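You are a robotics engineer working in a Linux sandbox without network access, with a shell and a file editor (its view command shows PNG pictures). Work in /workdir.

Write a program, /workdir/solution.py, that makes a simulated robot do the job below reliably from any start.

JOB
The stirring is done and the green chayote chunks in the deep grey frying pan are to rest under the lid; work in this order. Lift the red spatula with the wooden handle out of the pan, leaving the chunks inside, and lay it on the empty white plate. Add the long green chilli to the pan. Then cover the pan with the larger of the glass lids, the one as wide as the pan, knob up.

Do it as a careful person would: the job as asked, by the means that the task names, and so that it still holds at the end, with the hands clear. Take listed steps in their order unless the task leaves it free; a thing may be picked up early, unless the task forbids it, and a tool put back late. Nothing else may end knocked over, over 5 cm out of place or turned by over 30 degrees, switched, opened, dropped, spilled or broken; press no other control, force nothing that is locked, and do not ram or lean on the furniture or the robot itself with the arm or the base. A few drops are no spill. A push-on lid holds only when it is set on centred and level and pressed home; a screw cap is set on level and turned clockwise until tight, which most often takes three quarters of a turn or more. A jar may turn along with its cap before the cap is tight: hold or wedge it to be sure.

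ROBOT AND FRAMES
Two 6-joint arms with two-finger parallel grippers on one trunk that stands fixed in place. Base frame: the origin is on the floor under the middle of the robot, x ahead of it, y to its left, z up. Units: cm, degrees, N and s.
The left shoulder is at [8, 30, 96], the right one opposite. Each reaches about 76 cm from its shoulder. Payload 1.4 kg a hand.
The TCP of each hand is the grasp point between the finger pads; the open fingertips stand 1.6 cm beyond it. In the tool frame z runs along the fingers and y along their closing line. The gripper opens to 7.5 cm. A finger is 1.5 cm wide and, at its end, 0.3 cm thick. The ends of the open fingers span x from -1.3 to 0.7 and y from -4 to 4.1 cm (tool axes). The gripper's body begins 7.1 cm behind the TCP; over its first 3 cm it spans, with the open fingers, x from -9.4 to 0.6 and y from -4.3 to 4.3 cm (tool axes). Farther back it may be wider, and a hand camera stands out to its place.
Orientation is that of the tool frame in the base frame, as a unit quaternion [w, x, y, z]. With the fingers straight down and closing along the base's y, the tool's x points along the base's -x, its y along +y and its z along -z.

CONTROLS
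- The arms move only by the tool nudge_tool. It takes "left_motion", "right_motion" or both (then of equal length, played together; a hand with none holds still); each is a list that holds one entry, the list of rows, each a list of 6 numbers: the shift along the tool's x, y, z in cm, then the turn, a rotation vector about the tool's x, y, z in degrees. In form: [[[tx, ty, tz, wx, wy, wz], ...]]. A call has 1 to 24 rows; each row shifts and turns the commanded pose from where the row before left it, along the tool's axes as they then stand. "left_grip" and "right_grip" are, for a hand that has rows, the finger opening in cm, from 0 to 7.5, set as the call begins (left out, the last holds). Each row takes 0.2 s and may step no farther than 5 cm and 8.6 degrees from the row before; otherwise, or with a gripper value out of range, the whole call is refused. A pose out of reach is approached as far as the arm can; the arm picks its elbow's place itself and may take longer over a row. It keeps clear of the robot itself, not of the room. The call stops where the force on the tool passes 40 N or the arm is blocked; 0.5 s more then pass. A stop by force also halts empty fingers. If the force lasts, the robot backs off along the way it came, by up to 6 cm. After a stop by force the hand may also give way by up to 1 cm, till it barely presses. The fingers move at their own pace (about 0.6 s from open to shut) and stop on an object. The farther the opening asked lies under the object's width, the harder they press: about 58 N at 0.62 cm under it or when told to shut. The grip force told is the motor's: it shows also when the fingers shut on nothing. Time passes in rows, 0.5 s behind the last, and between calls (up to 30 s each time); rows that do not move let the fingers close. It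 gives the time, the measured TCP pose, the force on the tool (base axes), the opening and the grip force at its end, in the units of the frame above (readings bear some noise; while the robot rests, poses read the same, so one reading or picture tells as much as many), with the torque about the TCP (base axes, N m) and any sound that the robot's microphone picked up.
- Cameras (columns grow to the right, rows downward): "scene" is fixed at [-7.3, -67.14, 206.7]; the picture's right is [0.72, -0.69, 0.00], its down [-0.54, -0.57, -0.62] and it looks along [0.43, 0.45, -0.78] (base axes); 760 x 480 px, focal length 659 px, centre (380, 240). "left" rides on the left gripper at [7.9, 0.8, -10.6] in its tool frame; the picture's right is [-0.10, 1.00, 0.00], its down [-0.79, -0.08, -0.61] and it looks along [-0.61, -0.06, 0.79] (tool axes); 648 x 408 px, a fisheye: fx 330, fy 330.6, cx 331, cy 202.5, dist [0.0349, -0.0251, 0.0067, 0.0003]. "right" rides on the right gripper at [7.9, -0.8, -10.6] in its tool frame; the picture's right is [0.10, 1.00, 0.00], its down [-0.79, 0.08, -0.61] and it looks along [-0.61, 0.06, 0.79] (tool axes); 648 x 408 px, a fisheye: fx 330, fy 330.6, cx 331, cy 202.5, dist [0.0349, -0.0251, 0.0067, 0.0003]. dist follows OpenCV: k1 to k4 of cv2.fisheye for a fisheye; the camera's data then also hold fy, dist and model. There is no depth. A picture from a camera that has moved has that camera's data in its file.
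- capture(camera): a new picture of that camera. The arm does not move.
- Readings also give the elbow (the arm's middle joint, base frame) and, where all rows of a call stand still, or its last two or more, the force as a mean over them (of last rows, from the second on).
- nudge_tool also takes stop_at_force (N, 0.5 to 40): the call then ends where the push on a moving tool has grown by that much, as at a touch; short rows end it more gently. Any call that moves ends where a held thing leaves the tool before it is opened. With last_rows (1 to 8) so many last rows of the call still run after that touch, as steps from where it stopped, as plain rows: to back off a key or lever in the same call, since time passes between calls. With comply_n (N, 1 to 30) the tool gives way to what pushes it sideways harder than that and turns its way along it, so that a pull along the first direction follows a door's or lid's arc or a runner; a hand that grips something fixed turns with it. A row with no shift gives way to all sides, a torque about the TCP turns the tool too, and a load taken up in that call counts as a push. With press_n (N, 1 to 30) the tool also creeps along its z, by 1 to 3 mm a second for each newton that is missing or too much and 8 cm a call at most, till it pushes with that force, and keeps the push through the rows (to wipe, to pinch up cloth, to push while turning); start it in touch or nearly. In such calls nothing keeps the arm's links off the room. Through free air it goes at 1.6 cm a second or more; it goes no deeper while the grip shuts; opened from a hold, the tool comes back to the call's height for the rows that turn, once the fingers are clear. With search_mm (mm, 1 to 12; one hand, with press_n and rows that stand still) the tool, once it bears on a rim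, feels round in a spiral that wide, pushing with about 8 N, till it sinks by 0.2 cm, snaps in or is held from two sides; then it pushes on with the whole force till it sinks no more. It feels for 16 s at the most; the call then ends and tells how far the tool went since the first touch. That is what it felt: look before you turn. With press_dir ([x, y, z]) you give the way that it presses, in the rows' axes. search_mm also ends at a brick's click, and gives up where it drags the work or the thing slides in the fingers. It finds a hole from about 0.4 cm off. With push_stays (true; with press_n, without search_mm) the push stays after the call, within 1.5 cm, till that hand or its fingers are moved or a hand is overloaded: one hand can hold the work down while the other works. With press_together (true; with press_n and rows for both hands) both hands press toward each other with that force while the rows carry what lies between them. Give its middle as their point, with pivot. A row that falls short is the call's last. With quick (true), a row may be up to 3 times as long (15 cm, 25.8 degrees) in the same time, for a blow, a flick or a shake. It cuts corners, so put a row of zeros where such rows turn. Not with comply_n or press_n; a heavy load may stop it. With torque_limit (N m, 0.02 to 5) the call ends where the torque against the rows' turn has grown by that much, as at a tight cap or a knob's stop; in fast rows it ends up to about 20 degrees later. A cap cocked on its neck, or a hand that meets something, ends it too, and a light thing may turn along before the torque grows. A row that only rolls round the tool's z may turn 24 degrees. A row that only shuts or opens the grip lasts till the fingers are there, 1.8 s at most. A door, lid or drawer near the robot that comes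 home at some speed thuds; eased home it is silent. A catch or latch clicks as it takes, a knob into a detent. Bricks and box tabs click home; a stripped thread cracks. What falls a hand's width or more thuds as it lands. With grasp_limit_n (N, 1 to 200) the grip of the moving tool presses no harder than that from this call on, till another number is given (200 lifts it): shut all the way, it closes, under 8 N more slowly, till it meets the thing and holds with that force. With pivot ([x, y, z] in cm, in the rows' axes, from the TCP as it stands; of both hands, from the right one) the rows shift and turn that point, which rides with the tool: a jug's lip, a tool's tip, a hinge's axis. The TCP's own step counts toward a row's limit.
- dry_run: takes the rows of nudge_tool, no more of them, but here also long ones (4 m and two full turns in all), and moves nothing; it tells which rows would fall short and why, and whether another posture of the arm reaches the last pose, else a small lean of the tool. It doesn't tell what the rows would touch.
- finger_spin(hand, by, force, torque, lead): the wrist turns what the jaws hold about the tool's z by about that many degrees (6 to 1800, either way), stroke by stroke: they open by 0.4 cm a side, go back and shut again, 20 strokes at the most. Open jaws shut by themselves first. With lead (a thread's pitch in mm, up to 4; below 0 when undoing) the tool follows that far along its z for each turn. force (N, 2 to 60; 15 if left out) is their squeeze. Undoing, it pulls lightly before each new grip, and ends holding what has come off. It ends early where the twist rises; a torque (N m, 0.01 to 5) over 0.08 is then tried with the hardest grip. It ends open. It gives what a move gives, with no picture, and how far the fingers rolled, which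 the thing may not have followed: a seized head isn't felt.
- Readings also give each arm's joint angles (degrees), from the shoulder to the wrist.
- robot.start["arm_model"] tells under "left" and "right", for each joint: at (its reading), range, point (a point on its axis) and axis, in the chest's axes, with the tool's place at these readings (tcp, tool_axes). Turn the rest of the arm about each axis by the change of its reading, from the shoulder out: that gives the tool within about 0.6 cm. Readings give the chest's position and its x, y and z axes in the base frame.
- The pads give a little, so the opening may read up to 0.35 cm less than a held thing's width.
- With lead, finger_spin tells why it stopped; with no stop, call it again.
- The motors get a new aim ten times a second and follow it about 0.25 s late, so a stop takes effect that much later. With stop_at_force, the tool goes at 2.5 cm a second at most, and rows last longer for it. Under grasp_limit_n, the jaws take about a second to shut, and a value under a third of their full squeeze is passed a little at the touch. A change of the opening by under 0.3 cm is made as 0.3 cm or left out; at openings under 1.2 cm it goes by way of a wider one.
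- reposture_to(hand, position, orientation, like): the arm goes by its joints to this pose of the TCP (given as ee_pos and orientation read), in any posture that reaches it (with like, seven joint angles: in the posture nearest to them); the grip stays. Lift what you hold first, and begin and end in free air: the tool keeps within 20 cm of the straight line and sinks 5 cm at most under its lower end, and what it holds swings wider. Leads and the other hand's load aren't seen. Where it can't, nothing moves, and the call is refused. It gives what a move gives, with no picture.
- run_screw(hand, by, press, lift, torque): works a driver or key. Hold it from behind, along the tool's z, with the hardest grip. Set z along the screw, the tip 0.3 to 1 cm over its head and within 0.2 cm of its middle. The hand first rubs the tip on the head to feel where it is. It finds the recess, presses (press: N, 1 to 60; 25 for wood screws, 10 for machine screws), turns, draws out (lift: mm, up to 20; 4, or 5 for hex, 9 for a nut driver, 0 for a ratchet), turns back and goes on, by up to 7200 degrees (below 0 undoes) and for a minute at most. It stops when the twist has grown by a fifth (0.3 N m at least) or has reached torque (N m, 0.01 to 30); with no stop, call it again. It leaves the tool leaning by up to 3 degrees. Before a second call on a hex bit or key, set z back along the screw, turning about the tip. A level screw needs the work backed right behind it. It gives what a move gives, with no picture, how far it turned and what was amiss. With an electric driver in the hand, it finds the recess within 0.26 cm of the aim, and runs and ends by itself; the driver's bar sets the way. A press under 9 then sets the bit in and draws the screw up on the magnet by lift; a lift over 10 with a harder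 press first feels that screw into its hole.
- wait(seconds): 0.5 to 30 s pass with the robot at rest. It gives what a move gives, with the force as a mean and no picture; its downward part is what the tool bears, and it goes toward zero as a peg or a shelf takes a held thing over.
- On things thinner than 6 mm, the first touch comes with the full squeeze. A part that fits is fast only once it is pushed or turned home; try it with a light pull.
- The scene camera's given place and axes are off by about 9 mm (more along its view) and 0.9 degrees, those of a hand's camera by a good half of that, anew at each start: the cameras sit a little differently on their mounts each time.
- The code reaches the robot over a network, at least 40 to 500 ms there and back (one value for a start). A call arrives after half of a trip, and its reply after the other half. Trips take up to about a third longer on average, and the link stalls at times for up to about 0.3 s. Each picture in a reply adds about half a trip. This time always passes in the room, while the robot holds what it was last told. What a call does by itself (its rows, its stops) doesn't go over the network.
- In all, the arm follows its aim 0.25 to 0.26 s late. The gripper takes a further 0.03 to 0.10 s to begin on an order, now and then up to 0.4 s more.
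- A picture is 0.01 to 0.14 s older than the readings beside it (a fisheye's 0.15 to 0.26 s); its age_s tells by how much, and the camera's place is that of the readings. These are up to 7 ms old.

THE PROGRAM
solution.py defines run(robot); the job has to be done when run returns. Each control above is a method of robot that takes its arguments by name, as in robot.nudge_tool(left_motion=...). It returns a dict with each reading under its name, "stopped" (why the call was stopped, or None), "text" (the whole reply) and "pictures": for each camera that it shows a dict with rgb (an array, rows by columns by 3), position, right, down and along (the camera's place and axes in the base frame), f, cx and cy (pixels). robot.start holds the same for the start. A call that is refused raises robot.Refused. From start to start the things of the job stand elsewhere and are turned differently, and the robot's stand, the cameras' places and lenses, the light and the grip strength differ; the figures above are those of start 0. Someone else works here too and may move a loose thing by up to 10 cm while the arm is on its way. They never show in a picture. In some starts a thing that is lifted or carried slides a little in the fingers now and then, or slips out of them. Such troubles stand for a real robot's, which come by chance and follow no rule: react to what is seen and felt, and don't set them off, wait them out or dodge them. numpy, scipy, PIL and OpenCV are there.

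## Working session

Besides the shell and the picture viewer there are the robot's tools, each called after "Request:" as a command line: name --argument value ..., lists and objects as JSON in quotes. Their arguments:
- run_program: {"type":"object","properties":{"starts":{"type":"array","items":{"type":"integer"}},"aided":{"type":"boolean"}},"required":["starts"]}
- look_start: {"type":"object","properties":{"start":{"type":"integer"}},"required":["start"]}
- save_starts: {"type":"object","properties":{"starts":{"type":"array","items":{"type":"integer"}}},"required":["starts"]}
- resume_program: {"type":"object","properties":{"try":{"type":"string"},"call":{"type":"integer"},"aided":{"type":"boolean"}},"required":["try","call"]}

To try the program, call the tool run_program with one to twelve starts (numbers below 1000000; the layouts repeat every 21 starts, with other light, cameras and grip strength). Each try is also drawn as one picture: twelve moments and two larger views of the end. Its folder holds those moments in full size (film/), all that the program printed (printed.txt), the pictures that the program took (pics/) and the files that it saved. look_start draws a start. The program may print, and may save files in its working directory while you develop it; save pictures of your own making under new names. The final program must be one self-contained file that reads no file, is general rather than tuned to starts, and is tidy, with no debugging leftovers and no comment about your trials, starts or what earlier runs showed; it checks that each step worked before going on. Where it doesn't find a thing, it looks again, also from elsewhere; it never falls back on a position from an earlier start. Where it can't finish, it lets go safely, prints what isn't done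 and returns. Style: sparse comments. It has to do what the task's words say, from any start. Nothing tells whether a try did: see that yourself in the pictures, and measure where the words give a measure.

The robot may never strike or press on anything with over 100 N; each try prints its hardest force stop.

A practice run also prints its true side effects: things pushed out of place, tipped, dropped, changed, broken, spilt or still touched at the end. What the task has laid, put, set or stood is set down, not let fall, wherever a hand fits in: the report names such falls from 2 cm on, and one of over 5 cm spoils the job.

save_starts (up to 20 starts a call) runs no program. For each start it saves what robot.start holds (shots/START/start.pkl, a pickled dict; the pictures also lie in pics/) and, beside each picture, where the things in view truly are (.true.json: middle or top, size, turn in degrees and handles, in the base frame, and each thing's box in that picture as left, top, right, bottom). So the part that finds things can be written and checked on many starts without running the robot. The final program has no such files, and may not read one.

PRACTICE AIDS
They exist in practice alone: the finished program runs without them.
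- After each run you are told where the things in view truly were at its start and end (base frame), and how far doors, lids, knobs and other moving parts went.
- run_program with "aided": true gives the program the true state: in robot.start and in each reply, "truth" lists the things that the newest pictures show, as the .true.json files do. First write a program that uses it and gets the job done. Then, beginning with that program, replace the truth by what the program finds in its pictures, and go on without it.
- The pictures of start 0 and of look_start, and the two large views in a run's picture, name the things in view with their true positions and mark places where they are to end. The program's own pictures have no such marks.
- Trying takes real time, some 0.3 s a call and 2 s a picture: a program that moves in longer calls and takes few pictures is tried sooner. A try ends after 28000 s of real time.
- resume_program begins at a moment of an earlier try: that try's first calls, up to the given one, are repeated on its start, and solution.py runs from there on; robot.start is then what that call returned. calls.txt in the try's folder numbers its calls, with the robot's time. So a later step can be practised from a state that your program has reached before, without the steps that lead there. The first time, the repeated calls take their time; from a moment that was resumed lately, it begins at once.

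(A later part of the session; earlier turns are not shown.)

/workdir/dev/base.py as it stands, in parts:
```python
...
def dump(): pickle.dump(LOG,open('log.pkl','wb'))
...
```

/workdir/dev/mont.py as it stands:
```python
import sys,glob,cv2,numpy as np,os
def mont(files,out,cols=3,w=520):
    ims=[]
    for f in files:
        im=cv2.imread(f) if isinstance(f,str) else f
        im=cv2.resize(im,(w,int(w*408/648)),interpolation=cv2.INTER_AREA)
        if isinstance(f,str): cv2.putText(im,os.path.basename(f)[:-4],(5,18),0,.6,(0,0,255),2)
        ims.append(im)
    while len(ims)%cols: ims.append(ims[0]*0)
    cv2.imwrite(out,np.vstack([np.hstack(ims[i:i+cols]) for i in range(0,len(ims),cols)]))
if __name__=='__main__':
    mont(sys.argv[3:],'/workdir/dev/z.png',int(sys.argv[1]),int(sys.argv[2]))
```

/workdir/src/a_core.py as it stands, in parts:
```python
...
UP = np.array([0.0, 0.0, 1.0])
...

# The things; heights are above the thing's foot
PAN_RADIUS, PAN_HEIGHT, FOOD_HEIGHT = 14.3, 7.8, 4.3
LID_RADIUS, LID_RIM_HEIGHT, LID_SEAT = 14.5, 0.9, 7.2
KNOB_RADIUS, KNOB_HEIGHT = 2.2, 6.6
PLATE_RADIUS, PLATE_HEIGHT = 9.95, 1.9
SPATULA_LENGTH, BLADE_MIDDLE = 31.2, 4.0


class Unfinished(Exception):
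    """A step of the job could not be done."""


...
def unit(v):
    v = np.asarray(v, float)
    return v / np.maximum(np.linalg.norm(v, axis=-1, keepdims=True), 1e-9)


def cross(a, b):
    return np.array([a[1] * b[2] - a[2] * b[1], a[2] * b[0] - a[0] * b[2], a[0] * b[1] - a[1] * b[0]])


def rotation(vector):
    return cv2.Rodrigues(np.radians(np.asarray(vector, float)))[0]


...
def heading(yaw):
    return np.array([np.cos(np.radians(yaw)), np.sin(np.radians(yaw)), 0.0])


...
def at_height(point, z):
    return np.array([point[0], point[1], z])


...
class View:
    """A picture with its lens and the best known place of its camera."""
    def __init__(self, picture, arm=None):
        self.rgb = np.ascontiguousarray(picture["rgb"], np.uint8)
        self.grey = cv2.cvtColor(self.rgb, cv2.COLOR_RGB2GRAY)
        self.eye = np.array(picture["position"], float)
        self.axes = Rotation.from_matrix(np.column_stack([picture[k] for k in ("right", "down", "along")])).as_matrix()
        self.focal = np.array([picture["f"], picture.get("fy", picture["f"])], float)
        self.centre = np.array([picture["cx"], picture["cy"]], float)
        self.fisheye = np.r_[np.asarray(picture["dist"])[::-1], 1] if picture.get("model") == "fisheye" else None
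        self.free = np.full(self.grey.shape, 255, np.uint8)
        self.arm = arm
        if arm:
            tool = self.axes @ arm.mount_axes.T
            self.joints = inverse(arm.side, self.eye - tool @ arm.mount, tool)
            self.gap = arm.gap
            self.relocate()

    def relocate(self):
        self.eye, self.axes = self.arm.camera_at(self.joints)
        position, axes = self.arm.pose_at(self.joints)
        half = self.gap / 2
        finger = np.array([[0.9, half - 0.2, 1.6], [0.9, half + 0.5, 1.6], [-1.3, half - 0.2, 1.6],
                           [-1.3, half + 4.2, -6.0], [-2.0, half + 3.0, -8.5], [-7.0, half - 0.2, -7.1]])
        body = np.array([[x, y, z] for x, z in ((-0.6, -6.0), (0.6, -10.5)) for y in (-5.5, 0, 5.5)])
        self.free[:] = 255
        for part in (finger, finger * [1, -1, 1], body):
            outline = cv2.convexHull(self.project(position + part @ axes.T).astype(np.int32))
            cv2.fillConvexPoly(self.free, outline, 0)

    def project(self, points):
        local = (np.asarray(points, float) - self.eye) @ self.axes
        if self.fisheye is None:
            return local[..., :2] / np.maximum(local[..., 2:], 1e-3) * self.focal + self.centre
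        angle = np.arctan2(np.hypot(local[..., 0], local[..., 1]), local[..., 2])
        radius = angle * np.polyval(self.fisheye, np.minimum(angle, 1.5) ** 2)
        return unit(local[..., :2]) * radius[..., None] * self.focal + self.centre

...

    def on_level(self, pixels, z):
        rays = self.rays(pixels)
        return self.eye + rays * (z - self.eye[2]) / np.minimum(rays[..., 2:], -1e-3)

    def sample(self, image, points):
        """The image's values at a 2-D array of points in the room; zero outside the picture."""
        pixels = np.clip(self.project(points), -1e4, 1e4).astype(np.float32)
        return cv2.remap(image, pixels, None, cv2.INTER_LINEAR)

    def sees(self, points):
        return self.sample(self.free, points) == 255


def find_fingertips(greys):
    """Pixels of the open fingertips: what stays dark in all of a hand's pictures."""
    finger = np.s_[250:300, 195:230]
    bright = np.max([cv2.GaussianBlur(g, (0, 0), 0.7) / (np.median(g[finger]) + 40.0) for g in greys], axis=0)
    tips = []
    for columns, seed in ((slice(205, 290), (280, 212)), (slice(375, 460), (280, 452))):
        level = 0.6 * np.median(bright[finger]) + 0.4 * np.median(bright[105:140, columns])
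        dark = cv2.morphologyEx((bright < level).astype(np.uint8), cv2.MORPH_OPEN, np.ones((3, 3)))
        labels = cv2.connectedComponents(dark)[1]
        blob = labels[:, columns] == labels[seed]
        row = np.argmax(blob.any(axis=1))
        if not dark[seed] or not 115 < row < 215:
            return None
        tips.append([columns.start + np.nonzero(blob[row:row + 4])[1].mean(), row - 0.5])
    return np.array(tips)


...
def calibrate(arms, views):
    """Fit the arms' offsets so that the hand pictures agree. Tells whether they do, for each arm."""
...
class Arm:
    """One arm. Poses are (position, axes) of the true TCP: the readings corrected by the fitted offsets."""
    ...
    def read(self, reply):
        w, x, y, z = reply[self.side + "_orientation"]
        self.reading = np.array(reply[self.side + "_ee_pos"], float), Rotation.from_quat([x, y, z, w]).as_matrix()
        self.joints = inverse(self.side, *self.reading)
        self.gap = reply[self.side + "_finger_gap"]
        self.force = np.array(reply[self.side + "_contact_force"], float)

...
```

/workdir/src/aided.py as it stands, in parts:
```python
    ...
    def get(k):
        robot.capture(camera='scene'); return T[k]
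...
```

View /workdir/dev/z1.png

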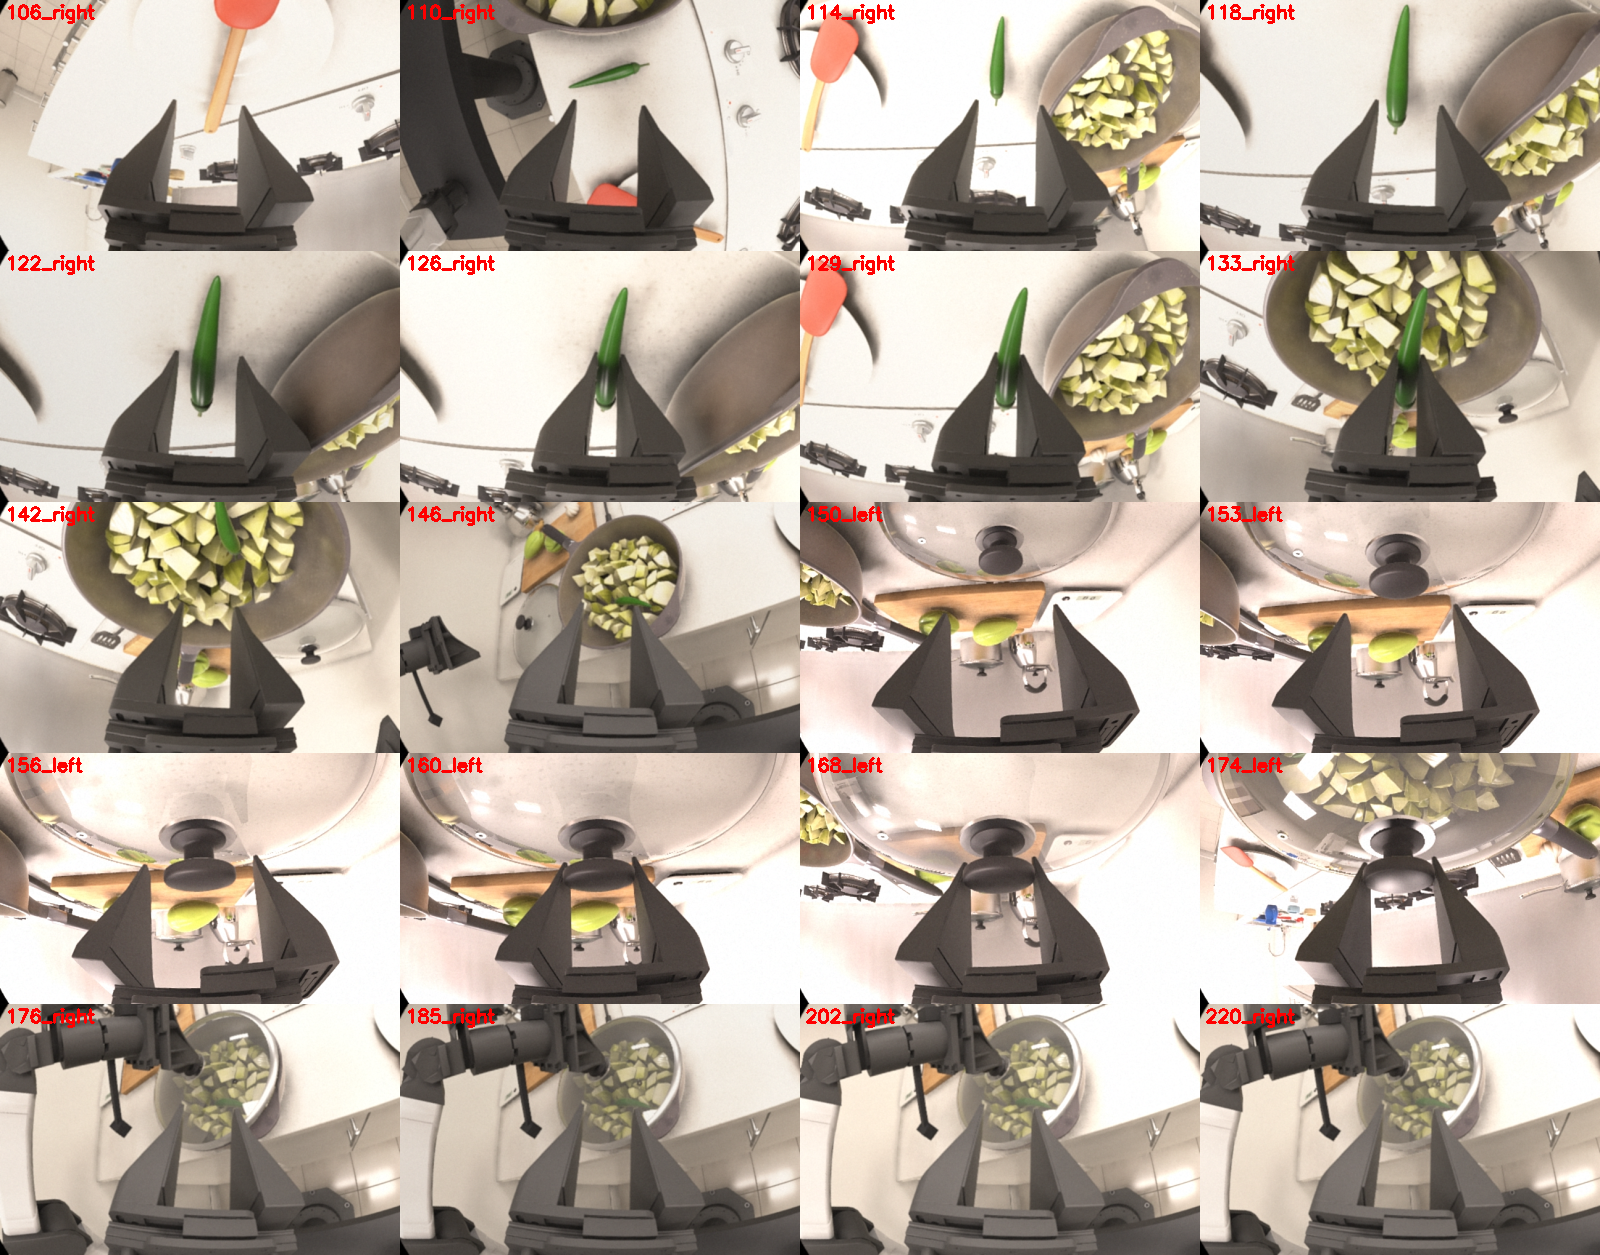

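View /workdir/dev/z.png

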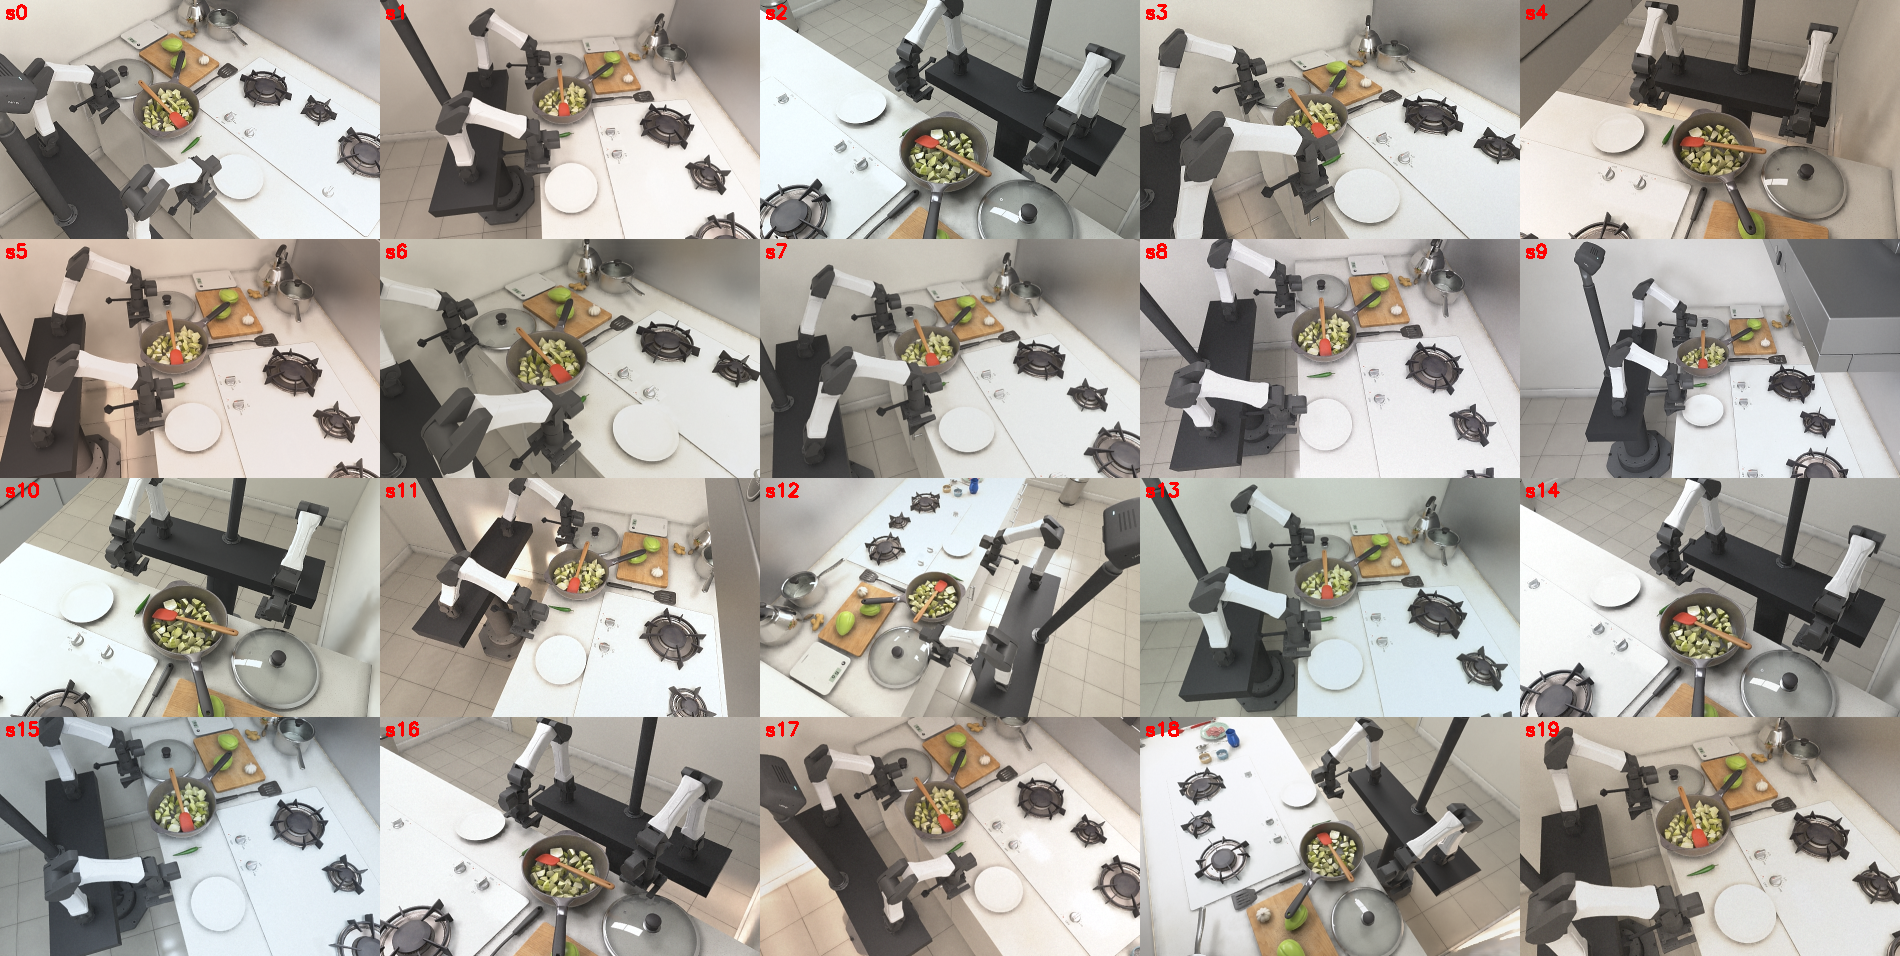

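```bash
cd /workdir && cat > dev/data.py <<'EOF'
import sys,pickle,glob,os,types
import numpy as np, cv2
np.set_printoptions(linewidth=200,suppress=True,precision=2)
S=types.ModuleType('S'); sys.modules['S']=S
for f in ('a_core','b_see'):
    p=f'/workdir/src/{f}.py'
    if os.path.exists(p): exec(compile(open(p).read(),p,'exec'),S.__dict__)
globals().update({k:v for k,v in S.__dict__.items() if not k.startswith('__')})
def short(r):
    return {t['name'].split()[-1]: t for t in r if 'chunk' not in t['name'] and 'foot_top_z' in t and 'yaw' in t}
def panc(T): t=T['pan']; return at_height(np.array(t['centre'])-9.4*heading(t['yaw']),90)
def load(run,ncal=13):
    log=pickle.load(open(f'/workdir/runs/{run}/log.pkl','rb'))
    rb=types.SimpleNamespace(start=log[0][2]); arms={s:Arm(rb,s) for s in('left','right')}
    T=short(rb.start.get('truth',[])); V=[]
    for n,(name,kw,r) in enumerate(log):
        if n==0: continue
        T={**T,**short(r.get('truth',[]))}
        if name=='capture':
            c=kw['camera']; v=View(r['pictures'][c],arms.get(c)); v.T=T; v.n=n; v.cam=c; V.append(v)
        elif 'left_ee_pos' in r:
            for a in arms.values(): a.read(r)
    for v in V[::-1]:
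        T={**T,**v.T}; v.T=T
    H=[v for v in V if v.arm]
    cf=f'/workdir/runs/{run}/cal.pkl'
    keys=('joint_offsets','mount_turn','shift','camera_to_tips')
    if not os.path.exists(cf):
        calibrate(list(arms.values()),H[:ncal]); pickle.dump({s:{k:getattr(a,k) for k in keys} for s,a in arms.items()},open(cf,'wb'))
    for s,d in pickle.load(open(cf,'rb')).items(): arms[s].__dict__.update(d)
    for v in H: v.relocate()
    return V,arms
def shot(i):
    s=pickle.load(open(f'/workdir/shots/{i}/start.pkl','rb')); v=View(s['pictures']['scene']); T={}
    for f in glob.glob(f'/workdir/shots/{i}/pics/*.true.json'):
        d=__import__('json').load(open(f)); T.update(short(d if isinstance(d,list) else d['things']))
    v.T=T; return v
RUNS=['006_start0','007_start20','008_start1','008_start3','008_start4']
sys.path.insert(0,'/workdir/dev')
from mont import mont
EOF
ls shots/0/pics; python - <<'EOF'
import sys; sys.path.insert(0,'/workdir/dev')
from data import *
for r in RUNS:
    V,A=load(r); print(r,len(V),[ (v.n,v.cam[0]) for v in V][:18])
for k,t in V[0].T.items(): print(k,t)
print(shot(0).T.keys())
# rectified views
def rect(v,c,z,half=22,res=.1):
    g=np.arange(-half,half,res); X,Y=np.meshgrid(-g,-g,indexing='ij'); P=np.stack([X+c[0],Y+c[1],X*0+z],-1)
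    return v.sample(v.rgb,P)[...,::-1].copy()
V,A=load('008_start1'); H=[v for v in V if v.arm]; T=H[0].T; p=panc(T)
ims=[rect(H[i],p,97.8) for i in (0,7,10,12)]
for im in ims: cv2.circle(im,(220,220),143,(255,0,0),1)
l=[rect(H[i],T['lid']['centre'],90.9) for i in (5,6)]+[rect(H[i],T['plate']['centre'],91.9) for i in (13,)]+[rect(V[0],T['plate']['centre'],91.9)]
cv2.imwrite('/workdir/dev/z.png',np.vstack([np.hstack(ims),np.hstack(l)]))
EOF
```

```text
000_left.json
000_left.png
000_left.true.json
000_right.json
000_right.png
000_right.true.json
000_scene.json
000_scene.png
000_scene.true.json
006_start0 23 [(5, 's'), (8, 'l'), (11, 'l'), (14, 'l'), (17, 'l'), (20, 'l'), (23, 'l'), (26, 'l'), (30, 'r'), (33, 'r'), (36, 'r'), (39, 'r'), (42, 'r'), (45, 'r'), (48, 'r'), (49, 's'), (52, 'r'), (55, 'r')]
007_start20 53 [(5, 's'), (8, 'l'), (11, 'l'), (14, 'l'), (17, 'l'), (20, 'l'), (23, 'l'), (26, 'l'), (30, 'r'), (33, 'r'), (36, 'r'), (39, 'r'), (42, 'r'), (45, 'r'), (48, 'r'), (50, 's'), (59, 's'), (71, 's')]
008_start1 62 [(5, 's'), (8, 'l'), (11, 'l'), (14, 'l'), (17, 'l'), (20, 'l'), (23, 'l'), (26, 'l'), (30, 'r'), (33, 'r'), (36, 'r'), (39, 'r'), (42, 'r'), (45, 'r'), (48, 'r'), (49, 's'), (52, 'r'), (55, 'r')]
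008_start3 62 [(5, 's'), (8, 'l'), (11, 'l'), (14, 'l'), (17, 'l'), (20, 'l'), (23, 'l'), (26, 'l'), (30, 'r'), (33, 'r'), (36, 'r'), (39, 'r'), (42, 'r'), (45, 'r'), (48, 'r'), (49, 's'), (52, 'r'), (55, 'r')]
008_start4 62 [(5, 's'), (8, 'l'), (11, 'l'), (14, 'l'), (17, 'l'), (20, 'l'), (23, 'l'), (26, 'l'), (30, 'r'), (33, 'r'), (36, 'r'), (39, 'r'), (42, 'r'), (45, 'r'), (48, 'r'), (49, 's'), (52, 'r'), (55, 'r')]
spatula {'name': 'red silicone spatula', 'centre': [52.9, 5.3, 97.0], 'size': [31.2, 5.2, 1.2], 'yaw': -90.0, 'tilt': 11, 'foot_top_z': [93.5, 100.5], 'handles': [[53.0, 13.8, 98.5]]}
plate {'name': 'side plate', 'centre': [54.7, -35.7, 91.0], 'size': [20.0, 19.7, 2.0], 'yaw': -68.0, 'tilt': 0, 'foot_top_z': [90.0, 92.0]}
chilli {'name': 'chilli', 'centre': [50.0, -17.0, 91.1], 'size': [12.4, 1.9, 2.2], 'yaw': 0.0, 'tilt': 0, 'foot_top_z': [90.0, 92.2]}
pan {'name': 'deep frying pan', 'centre': [60.7, 7.4, 95.1], 'size': [52.4, 28.6, 10.1], 'yaw': 35.0, 'tilt': 0, 'foot_top_z': [90.0, 100.3], 'handles': [[74.7, 17.2, 98.5]]}
lid {'name': 'glass pan lid', 'centre': [54.0, 35.0, 93.7], 'size': [29.0, 29.0, 7.4], 'yaw': -90.0, 'tilt': 0, 'foot_top_z': [90.0, 97.4], 'handles': [[54.0, 35.0, 96.6]]}
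bit {'name': 'garlic bit', 'centre': [46.9, -4.1, 90.6], 'size': [0.5, 0.3, 0.2], 'yaw': 171.0, 'tilt': 0, 'foot_top_z': [90.5, 90.7]}
dict_keys(['spatula', 'plate', 'chilli', 'pan', 'lid'])
```

View /workdir/dev/z.png

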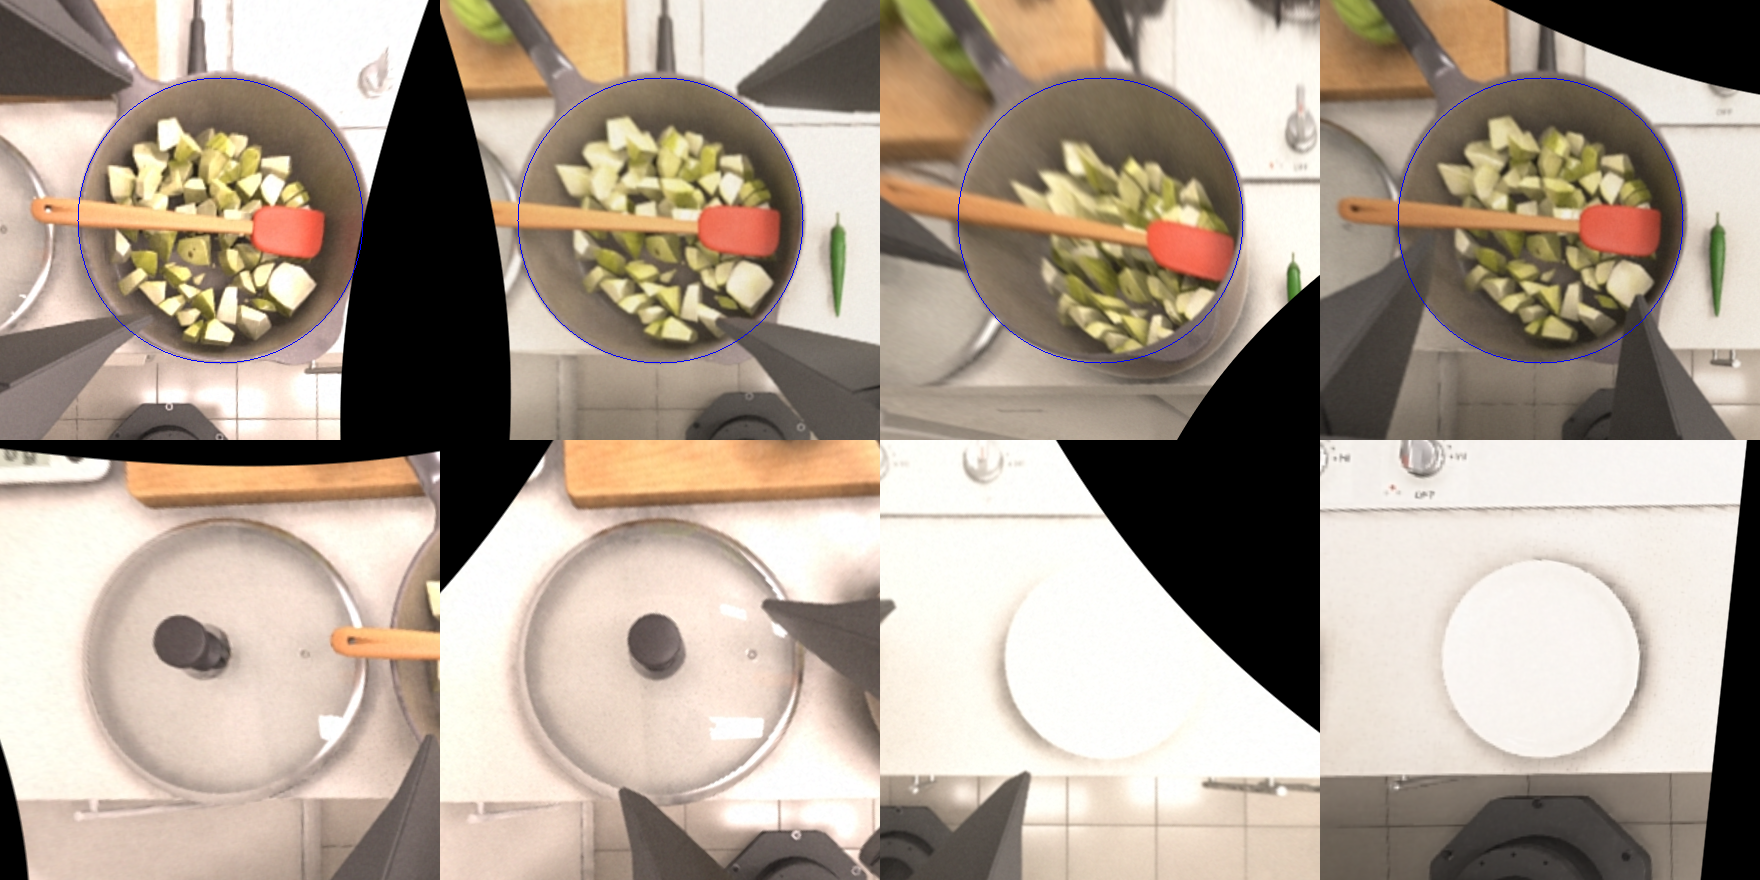

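```bash
cd /workdir && python - <<'EOF'
import sys; sys.path.insert(0,'/workdir/dev')
from data import *
def wb(rgb):
    f=rgb[::4,::4].reshape(-1,3).astype(np.float32); m=(f.min(1)>90)&(f.max(1)<248)&(f.min(1)>.7*f.max(1))
    t=np.median(f[m]/f[m].mean(1,keepdims=True),0); return cv2.GaussianBlur(rgb.astype(np.float32),(0,0),.7)/t,t
st={}
rows=[]
for r in RUNS:
    V,A=load(r); T=V[0].T; t=T['spatula']; c=np.array(t['centre']); d=rotation([0,0,t['yaw']+180])@rotation([0,-t['tilt'],0])@[1,0,0]; s=unit(cross(UP,d)); p=panc(T)
    for v in V[:15]:
        im,tt=wb(v.rgb); hsv=cv2.cvtColor(im,cv2.COLOR_RGB2HSV); hsv[...,0]=(hsv[...,0]+60)%360-60
        ang=np.linspace(0,6.28,30)[:,None]
        pts={'blade':c+np.linspace(-14,-9,8)[:,None]*d,'wood':c+np.linspace(-5,12,12)[:,None]*d,'chilli':np.array(T['chilli']['centre'])+np.linspace(-2,3,6)[:,None]*[1,0,0],
         'food':p+3.5*UP+np.cos(ang)*[6,0,0]+np.sin(ang)*[0,6,0],'wall':p+6*UP+np.cos(ang)*[13,0,0]+np.sin(ang)*[0,13,0],'board':p+[22,25,2]+np.linspace(0,10,6)[:,None]*[0,1,0]}
        if v.arm and unit(p-v.eye)[2]<-.8:
          for k,P in pts.items():
            ok=v.sees(P[None])[0]; st.setdefault(k,[]).append(v.sample(hsv,P[None])[0][ok])
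    H=[v for v in V if v.arm]
    a,b=np.meshgrid(np.arange(-18,18,.04),np.arange(-4,4,.04)); P=c+a[...,None]*d+b[...,None]*s
    im=H[12].sample(H[12].rgb,P)[...,::-1].copy()
    a,b=np.meshgrid(np.arange(-8,8,.04),np.arange(-4,4,.04)); P=np.array(T['chilli']['centre'])+a[...,None]*[1,0,0]+b[...,None]*[0,1,0]
    im2=H[12].sample(H[12].rgb,P)[...,::-1].copy()
    a,b=np.meshgrid(np.arange(-4,4,.04),np.arange(-4,4,.04)); P=np.array(T['lid']['handles'][0])+a[...,None]*[1,0,0]+b[...,None]*[0,1,0]
    im=np.hstack([im,im2]+[h.sample(h.rgb,P)[...,::-1] for h in (H[5],H[6])]).copy()
    for x in range(0,im.shape[1],25):
        for y in range(0,200,25): cv2.circle(im,(x,y),1,(255,0,0),-1)
    rows.append(im)
cv2.imwrite('dev/z.png',np.vstack(rows))
for k,x in st.items():
    x=np.concatenate(x); print(k,len(x),*[np.percentile(x[:,i],[2,10,50,90,98]) for i in range(3)])
EOF
```

```text
blade 344 [ 6.16  6.61  7.81  9.53 10.98] [0.39 0.45 0.56 0.62 0.66] [164.55 185.11 217.09 233.2  239.39]
wood 476 [27.19 28.45 32.53 41.15 54.57] [0.25 0.33 0.42 0.48 0.5 ] [174.82 188.61 214.83 233.27 239.03]
chilli 160 [  5.74  17.48 104.37 110.08 116.16] [0.03 0.14 0.34 0.52 0.59] [ 85.63  96.32 127.52 164.26 178.54]
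food 1294 [ 6.98  9.11 56.17 64.89 84.3 ] [0.09 0.17 0.34 0.53 0.59] [ 51.08  79.01 161.14 229.04 246.47]
wall 1088 [22.67 30.99 39.82 46.02 55.1 ] [0.1  0.13 0.2  0.3  0.44] [ 47.96  65.96  97.86 131.18 202.06]
board 72 [30.3  30.84 31.8  33.98 34.85] [0.35 0.37 0.41 0.45 0.46] [146.37 164.4  183.48 225.1  232.03]
```

View /workdir/dev/z.png

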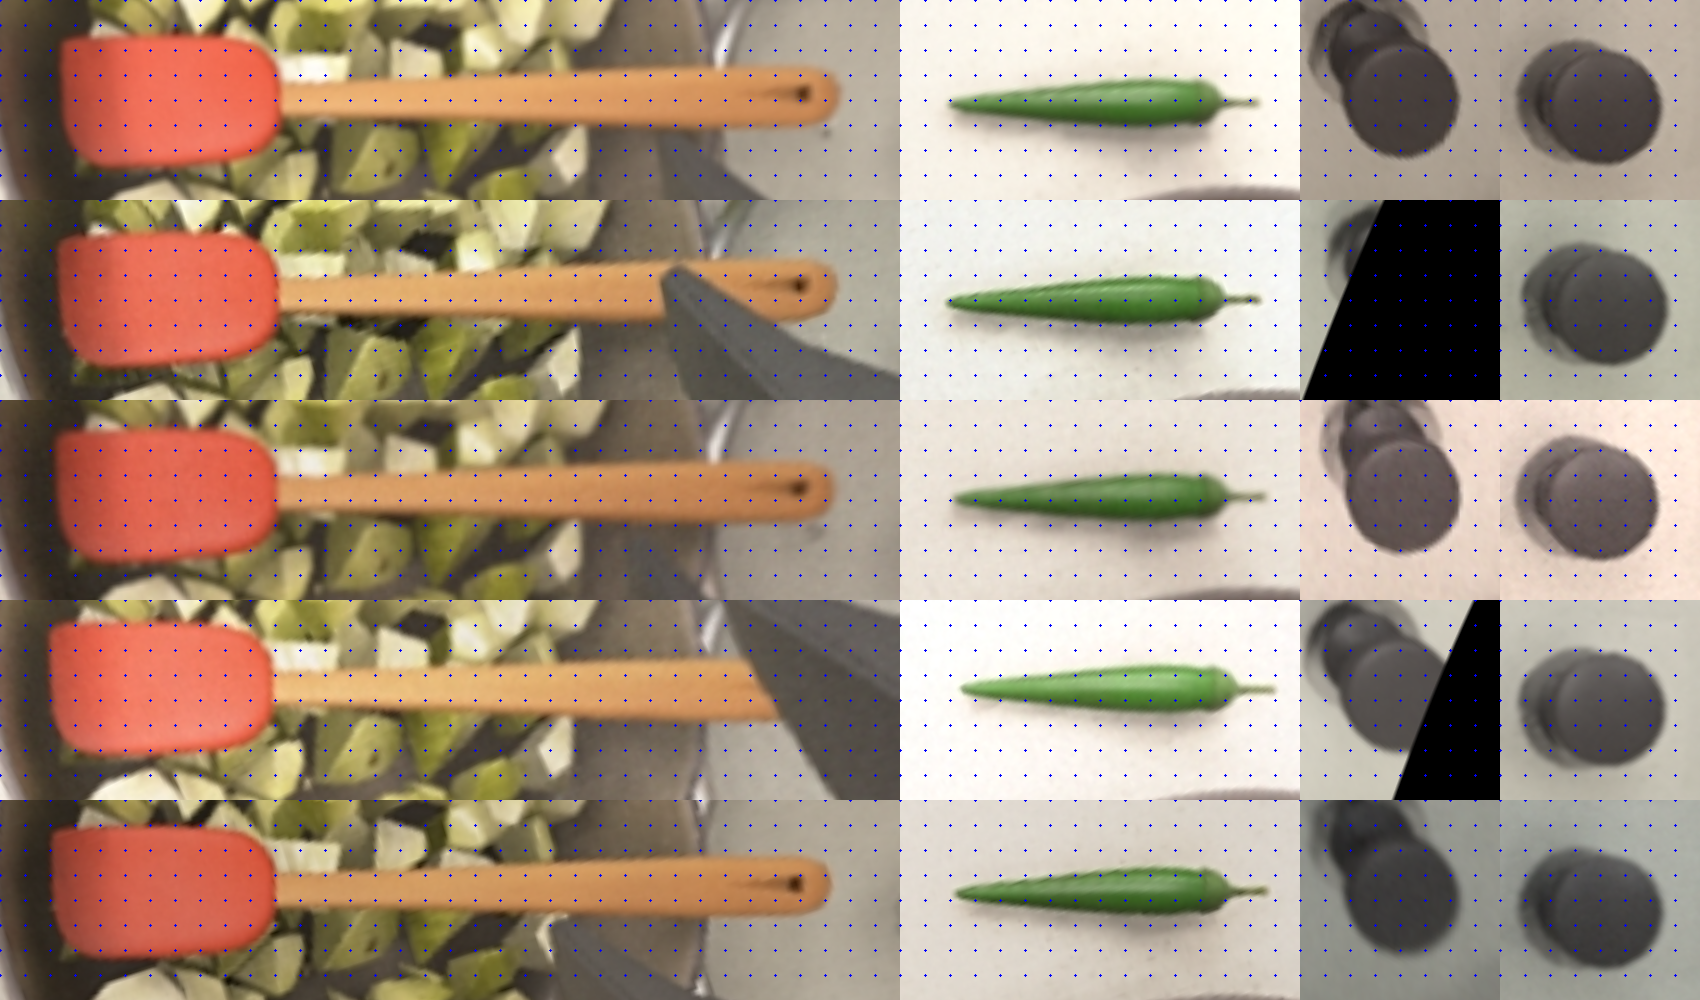

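```bash
cd /workdir && python - <<'EOF'
import re
s=open('src/a_core.py').read()
a=s.index('# The things; heights'); b=s.index('class Unfinished')
s=s[:a]+'''# The things; heights are above the thing's foot
PAN_RADIUS, PAN_HEIGHT, FOOD_HEIGHT = 14.5, 7.8, 4.0
LID_RADIUS, LID_SEAT, KNOB_RADIUS, KNOB_HEIGHT = 14.3, 7.5, 2.25, 6.6
PLATE_RADIUS, PLATE_HEIGHT = 9.95, 1.9
BLADE_TIP, BLADE_MIDDLE, HANDLE_END = -12.6, -8.2, 18.6
CHILLI_RADIUS = 0.95


'''+s[b:]
s=s.replace('''        self.free = np.full(self.grey.shape, 255, np.uint8)
        self.arm = arm
''','''        self.free = np.full(self.grey.shape, 255, np.uint8)
        self.cues = {}
        self.arm = arm
''')
s=s.replace('''        self.free[:] = 255
''','''        self.free[:] = 255
        self.cues = {}
''')
a=s.index('    def on_level'); b=s.index('def find_fingertips')
s=s[:a]+'''    def cue(self, name):
        """For each pixel its brightness (a logarithm), or how well it has one of the COLOURS (0 to 1)."""
        if name not in self.cues:
            rgb = cv2.GaussianBlur(self.rgb.astype(np.float32), (0, 0), 0.8)
            if name == "light":
                image = np.log(rgb.mean(axis=2) + 20)
            else:
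                hue, saturation, value = cv2.split(cv2.cvtColor(white_balanced(rgb), cv2.COLOR_RGB2HSV))
                middle, spread, chroma = COLOURS[name]
                off = np.abs((hue - middle + 180) % 360 - 180) / spread
                image = np.clip(2.5 - 2 * off, 0, 1) * np.clip(1.5 * saturation * value / chroma - 1, 0, 1)
            self.cues[name] = np.where(self.free > 0, image, np.nan).astype(np.float32)
        return self.cues[name]

    def sample(self, cue, points):
        """The cue at a 2-D array of points in the room; NaN outside the picture and behind the fingers."""
        pixels = np.clip(self.project(points), -1e4, 1e4).astype(np.float32)
        return cv2.remap(self.cue(cue), pixels, None, cv2.INTER_LINEAR, borderValue=np.nan)


def white_balanced(rgb):
    pixels = rgb[::4, ::4].reshape(-1, 3)
    low, high = pixels.min(axis=1), pixels.max(axis=1)
    greys = pixels[(low > 90) & (high < 248) & (low > 0.7 * high)]
    return rgb / np.median(greys / greys.mean(axis=1, keepdims=True), axis=0) if len(greys) > 100 else rgb


'''+s[b:]
s=s.replace('''CHILLI_RADIUS = 0.95
''','''CHILLI_RADIUS = 0.95
# Hue, spread of hue, least chroma
COLOURS = {"red": (2, 17, 50), "wood": (32, 13, 50), "food": (63, 18, 35), "green": (115, 30, 18)}
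''')
open('src/a_core.py','w').write(s)
EOF
cat > src/b_see.py <<'EOF'


# ---------------------------------------------------------------- finding things
# A thing's place is (x, y, z, yaw, pitch). Round things have their origin under their middle;
# the spatula and the chilli have it where they balance, with x toward the handle's end or the stem.

def circle(radius, z, count):
    angles = np.linspace(0, 2 * np.pi, count, endpoint=False)
    return np.column_stack([radius * np.cos(angles), radius * np.sin(angles), np.full(count, z)])


def round_edge(cue, contrast, radius, z, count):
    return cue, contrast, circle(radius, z, count), circle(1, 0, count)


def long_edge(cue, stations, half_widths, ends):
    points = [[x, s * w, 0] for x, w in zip(stations, half_widths) for s in (-1, 1)]
    normals = [[0, s, 0] for _ in stations for s in (-1, 1)]
    points += [[x, y, 0] for x, y in ends]
    normals += [[np.sign(x - np.mean(stations)), 0, 0] for x, _ in ends]
    return cue, 0.7, np.array(points, float), np.array(normals, float)


# Each edge of an outline: the cue, its typical step from outside to inside, points and outward normals.
OUTLINES = {
    "pan": [round_edge("light", -0.4, PAN_RADIUS, PAN_HEIGHT, 48)],
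    "plate": [round_edge("light", 0.05, PLATE_RADIUS, PLATE_HEIGHT, 48)],
    "lid": [round_edge("light", -0.4, KNOB_RADIUS, KNOB_HEIGHT, 20), round_edge("light", -0.1, LID_RADIUS, 0.7, 30)],
    "spatula": [long_edge("red", np.linspace(-11.5, -6, 6), [2.55] * 6,
                          [(x, y) for x in (BLADE_TIP + 0.1, -3.85) for y in (-1, 0, 1)]),
                long_edge("wood", np.linspace(-3, 15, 13), np.linspace(0.65, 1.2, 13), [(HANDLE_END, 0)])],
    "chilli": [long_edge("green", np.linspace(-6, 3, 10), [0.3, 0.45, 0.58, 0.68, 0.77, 0.85, 0.9, 0.9, 0.88, 0.82],
                         [(-6.9, 0), (3.7, -0.4), (3.7, 0.4)])],
}


def placed(points, places):
    """Points of a thing's own frame in the room, for one place or an array of them."""
    places = np.asarray(places, float)
    turns = Rotation.from_euler("ZY", places[..., 3:] * [1, -1], degrees=True).as_matrix()
    return places[..., None, :3] + np.asarray(points, float) @ np.swapaxes(turns, -1, -2)


def grid(*axes):
    return np.stack(np.meshgrid(*axes, indexing="ij"), -1).astype(float)


def agreement(views, outline, places, width):
    """How well the views show the outline at each of the places: near 1 for a clear edge all round."""
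    if len(places) > 4000:
        return np.concatenate([agreement(views, outline, half, width) for half in np.array_split(places, 2)])
    total, count = np.zeros(len(places)), np.zeros(len(places))
    for cue, contrast, points, normals in outline:
        inside, outside = placed(points - width * normals, places), placed(points + width * normals, places)
        for view in views:
            steps = np.tanh((view.sample(cue, inside) - view.sample(cue, outside)) / contrast)
            total += np.nansum(steps, axis=1)
            count += np.isfinite(steps).sum(axis=1)
    size = sum(len(edge[2]) for edge in outline)
    return total / np.maximum(count, size * min(0.5 * len(views), 1.5))


def refine(views, outline, place, steps):
    """The place nearby that the views agree with best. A step of zero keeps that coordinate."""
    moves = grid(*[[0, -s, s] if s else [0] for s in steps]).reshape(-1, 5)
    for scale, width in ((1, 0.6), (0.5, 0.35), (0.25, 0.2), (0.12, 0.15)):
        for _ in range(5):
            best = agreement(views, outline, place + scale * moves, width).argmax()
            place = place + scale * moves[best]
            if best == 0:
                break
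    return place, agreement(views, outline, place[None], 0.35)[0]


def best_fit(views, outline, guesses, steps):
    scores, fits = agreement(views, outline, guesses, 0.6), []
    while len(fits) < 3 and len(guesses):
        best = guesses[scores.argmax()]
        fits.append(refine(views, outline, best, steps))
        others = np.linalg.norm(guesses[:, :3] - best[:3], axis=1) > 2
        guesses, scores = guesses[others], scores[others]
    return max(fits, key=lambda fit: fit[1])


def colour_peaks(views, cue, size, xs, ys, levels):
    """On each level, the middle of the patch where most views show the colour."""
    peaks = []
    for z in levels:
        points = grid(xs, ys, [z])[:, :, 0]
        seen = np.array([view.sample(cue, points) for view in views])
        plan = np.nansum(seen, axis=0) / (np.isfinite(seen).sum(axis=0) + 1)
        peaks.append(points.reshape(-1, 3)[cv2.GaussianBlur(plan, (0, 0), size / (xs[1] - xs[0])).argmax()])
    return np.array(peaks)
EOF
cat > dev/t1.py <<'EOF'
import sys,time; sys.path.insert(0,'/workdir/dev')
from data import *
xs,ys=np.arange(25,85.),np.arange(-70,70.)
for i in range(40):
    v=shot(i); p=panc(v.T); t=time.time()
    pk=colour_peaks([v],'food',7,xs,ys,[94])[0]
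    g=grid(pk[0]+np.arange(-12,13),pk[1]+np.arange(-12,13),[90],[0],[0]).reshape(-1,5)
    f,s=best_fit([v],OUTLINES['pan'],g,[.5,.5,0,0,0])
    g=grid(xs,ys,[90],[0],[0]).reshape(-1,5)
    f2,s2=best_fit([v],OUTLINES['plate'],g,[.5,.5,0,0,0])
    f3,s3=best_fit([v],OUTLINES['lid'],g,[.5,.5,0,0,0])
    print(i,(pk-p)[:2],'pan',(f[:3]-p)[:2],round(s,2),'plate',(f2[:3]-v.T['plate']['centre'])[:2],round(s2,2),'lid',(f3[:3]-v.T['lid']['centre'])[:2],round(s3,2),round(time.time()-t,1))
EOF
python dev/t1.py
```

```text
0 [31.   31.99] pan [23.56 24.68] 0.19 plate [-3.04  0.6 ] 0.73 lid [-2.88  1.  ] 0.46 0.2
1 [36.   31.99] pan [26.69 22.31] 0.12 plate [ 0.14 -0.08] 0.99 lid [-0.75 -1.31] 0.42 0.2
2 [3.   0.99] pan [-0.87  0.37] 0.44 plate [ 6.59 68.9 ] 0.6 lid [-0.88  0.12] 0.51 0.2
3 [5.   2.99] pan [-0.06  1.12] 0.29 plate [0.46 0.89] 0.91 lid [-0.38  1.25] 0.49 0.2
4 [4.   0.99] pan [0.   0.31] 0.29 plate [0.49 1.08] 0.77 lid [  2.88 -30.62] 0.47 0.2
5 [2.   3.99] pan [-1.87  1.93] 0.23 plate [-1.19  1.2 ] 0.96 lid [-18.81  21.81] 0.33 0.2
6 [ 3.   -1.01] pan [-0.25 -1.57] 0.36 plate [-0.77 -2.14] 0.74 lid [ 0.19 -1.81] 0.44 0.2
7 [0.   2.99] pan [-2.56  2.43] 0.27 plate [-2.26  1.73] 0.87 lid [-3.    2.38] 0.4 0.2
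8 [3.   1.99] pan [-0.06  0.74] 0.42 plate [-0.3  0.3] 0.94 lid [0.25 0.19] 0.4 0.2
9 [36.   26.99] pan [28.19 17.24] 0.13 plate [ 0.17 -2.33] 0.94 lid [-0.5  -5.31] 0.41 0.2
10 [ 1.   -1.01] pan [-2.87 -2.2 ] 0.41 plate [18.7  49.35] 0.51 lid [ -1.12 -33.94] 0.39 0.2
11 [ 4.   -0.01] pan [ 0.94 -0.32] 0.42 plate [ 0.73 -0.98] 0.99 lid [  2.88 -33.44] 0.41 0.2
12 [3.   2.99] pan [0.44 0.74] 0.43 plate [-6.59 42.27] 0.55 lid [0.62 1.19] 0.45 0.2
13 [36.   29.99] pan [26.63 18.62] 0.12 plate [ 0.96 -1.16] 0.96 lid [ 1.69 -1.38] 0.46 0.1
14 [2.   0.99] pan [-1.56 -0.94] 0.35 plate [ 9.17 69.81] 0.56 lid [-1.81  0.81] 0.5 0.2
15 [5.   2.99] pan [1.38 1.93] 0.35 plate [2.02 0.75] 0.95 lid [-22.32  14.25] 0.31 0.2
16 [2.   0.99] pan [-2.   -0.38] 0.27 plate [-2.74 -0.08] 0.65 lid [ -5.06 -34.62] 0.44 0.2
17 [6.   2.99] pan [3.19 2.43] 0.42 plate [2.5  1.49] 0.99 lid [3.81 2.88] 0.47 0.2
18 [5.   0.99] pan [ 0.63 -0.51] 0.54 plate [ 2.12 40.77] 0.58 lid [  2.88 -30.88] 0.43 0.2
19 [3.   2.99] pan [-0.56  1.99] 0.33 plate [-0.38  0.32] 0.96 lid [-10.62  -0.69] 0.31 0.2
20 [ 3.   -1.01] pan [ 0.06 -1.69] 0.29 plate [-0.34 -1.46] 0.61 lid [ 0.06 -2.94] 0.45 0.2
21 [ 3.   -1.01] pan [ 0.81 -2.76] 0.27 plate [ 0.27 -1.27] 0.84 lid [ 0.44 -3.81] 0.47 0.2
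22 [36.   32.99] pan [24.69 21.43] 0.16 plate [ 1.08 -0.14] 0.92 lid [0.31 0.06] 0.43 0.2
23 [ 4.   -0.01] pan [ 1.13 -0.2 ] 0.43 plate [ 0.21 -0.54] 0.98 lid [ 1.75 -1.25] 0.55 0.2
24 [4.   1.99] pan [0.88 0.74] 0.47 plate [0.96 0.27] 0.87 lid [0.81 0.56] 0.39 0.2
25 [4.   2.99] pan [1.88 2.24] 0.31 plate [22.17 52.77] 0.72 lid [0.94 1.69] 0.54 0.2
26 [ 3.   -0.01] pan [-0.81 -2.44] 0.27 plate [24.81 46.39] 0.66 lid [ -5.5  -37.49] 0.47 0.2
27 [2.   0.99] pan [-0.62 -6.26] 0.2 plate [16.8  29.92] 0.5 lid [-1.12 -1.5 ] 0.48 0.2
28 [1.   0.99] pan [-2.25  0.37] 0.38 plate [-1.33 -0.26] 1.0 lid [-27.18 -66.69] 0.42 0.2
29 [2.   0.99] pan [ 0.   -0.01] 0.41 plate [ 0.64 -0.51] 0.68 lid [-0.44  0.06] 0.4 0.2
30 [2.   1.99] pan [-1.44  0.12] 0.45 plate [ 1.55 68.48] 0.62 lid [-0.93  0.75] 0.43 0.2
31 [ 3.   -0.01] pan [-0.5  -0.76] 0.31 plate [-0.3 -0.9] 0.97 lid [-0.31 -2.69] 0.42 0.2
32 [ 2.   -1.01] pan [-1.19 -7.44] 0.22 plate [-0.7  -1.36] 0.88 lid [-1.88 -4.38] 0.46 0.2
33 [3.   2.99] pan [ 1.   -0.01] 0.36 plate [-5.52 42.15] 0.65 lid [  3.81 -36.62] 0.38 0.2
34 [36.   31.99] pan [28.63 22.43] 0.15 plate [0.52 0.65] 0.92 lid [1.12 1.12] 0.41 0.2
35 [3.   4.99] pan [-0.93  3.43] 0.25 plate [-0.89  2.13] 0.78 lid [-26.56 -47.56] 0.33 0.2
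36 [5.   1.99] pan [1.25 0.81] 0.45 plate [1.39 0.38] 0.99 lid [ 1.19 -0.06] 0.47 0.2
37 [36.   28.99] pan [24.94 19.24] 0.14 plate [-1.49 -2.64] 0.99 lid [-1.12 -2.81] 0.42 0.2
38 [36.   31.99] pan [27.   31.99] 0.19 plate [-0.12 80.73] 0.57 lid [-0.88  2.75] 0.57 0.2
39 [ 3.   -1.01] pan [-1.12 -2.01] 0.63 plate [ 0.81 72.53] 0.62 lid [-1.81 -0.82] 0.47 0.2
```

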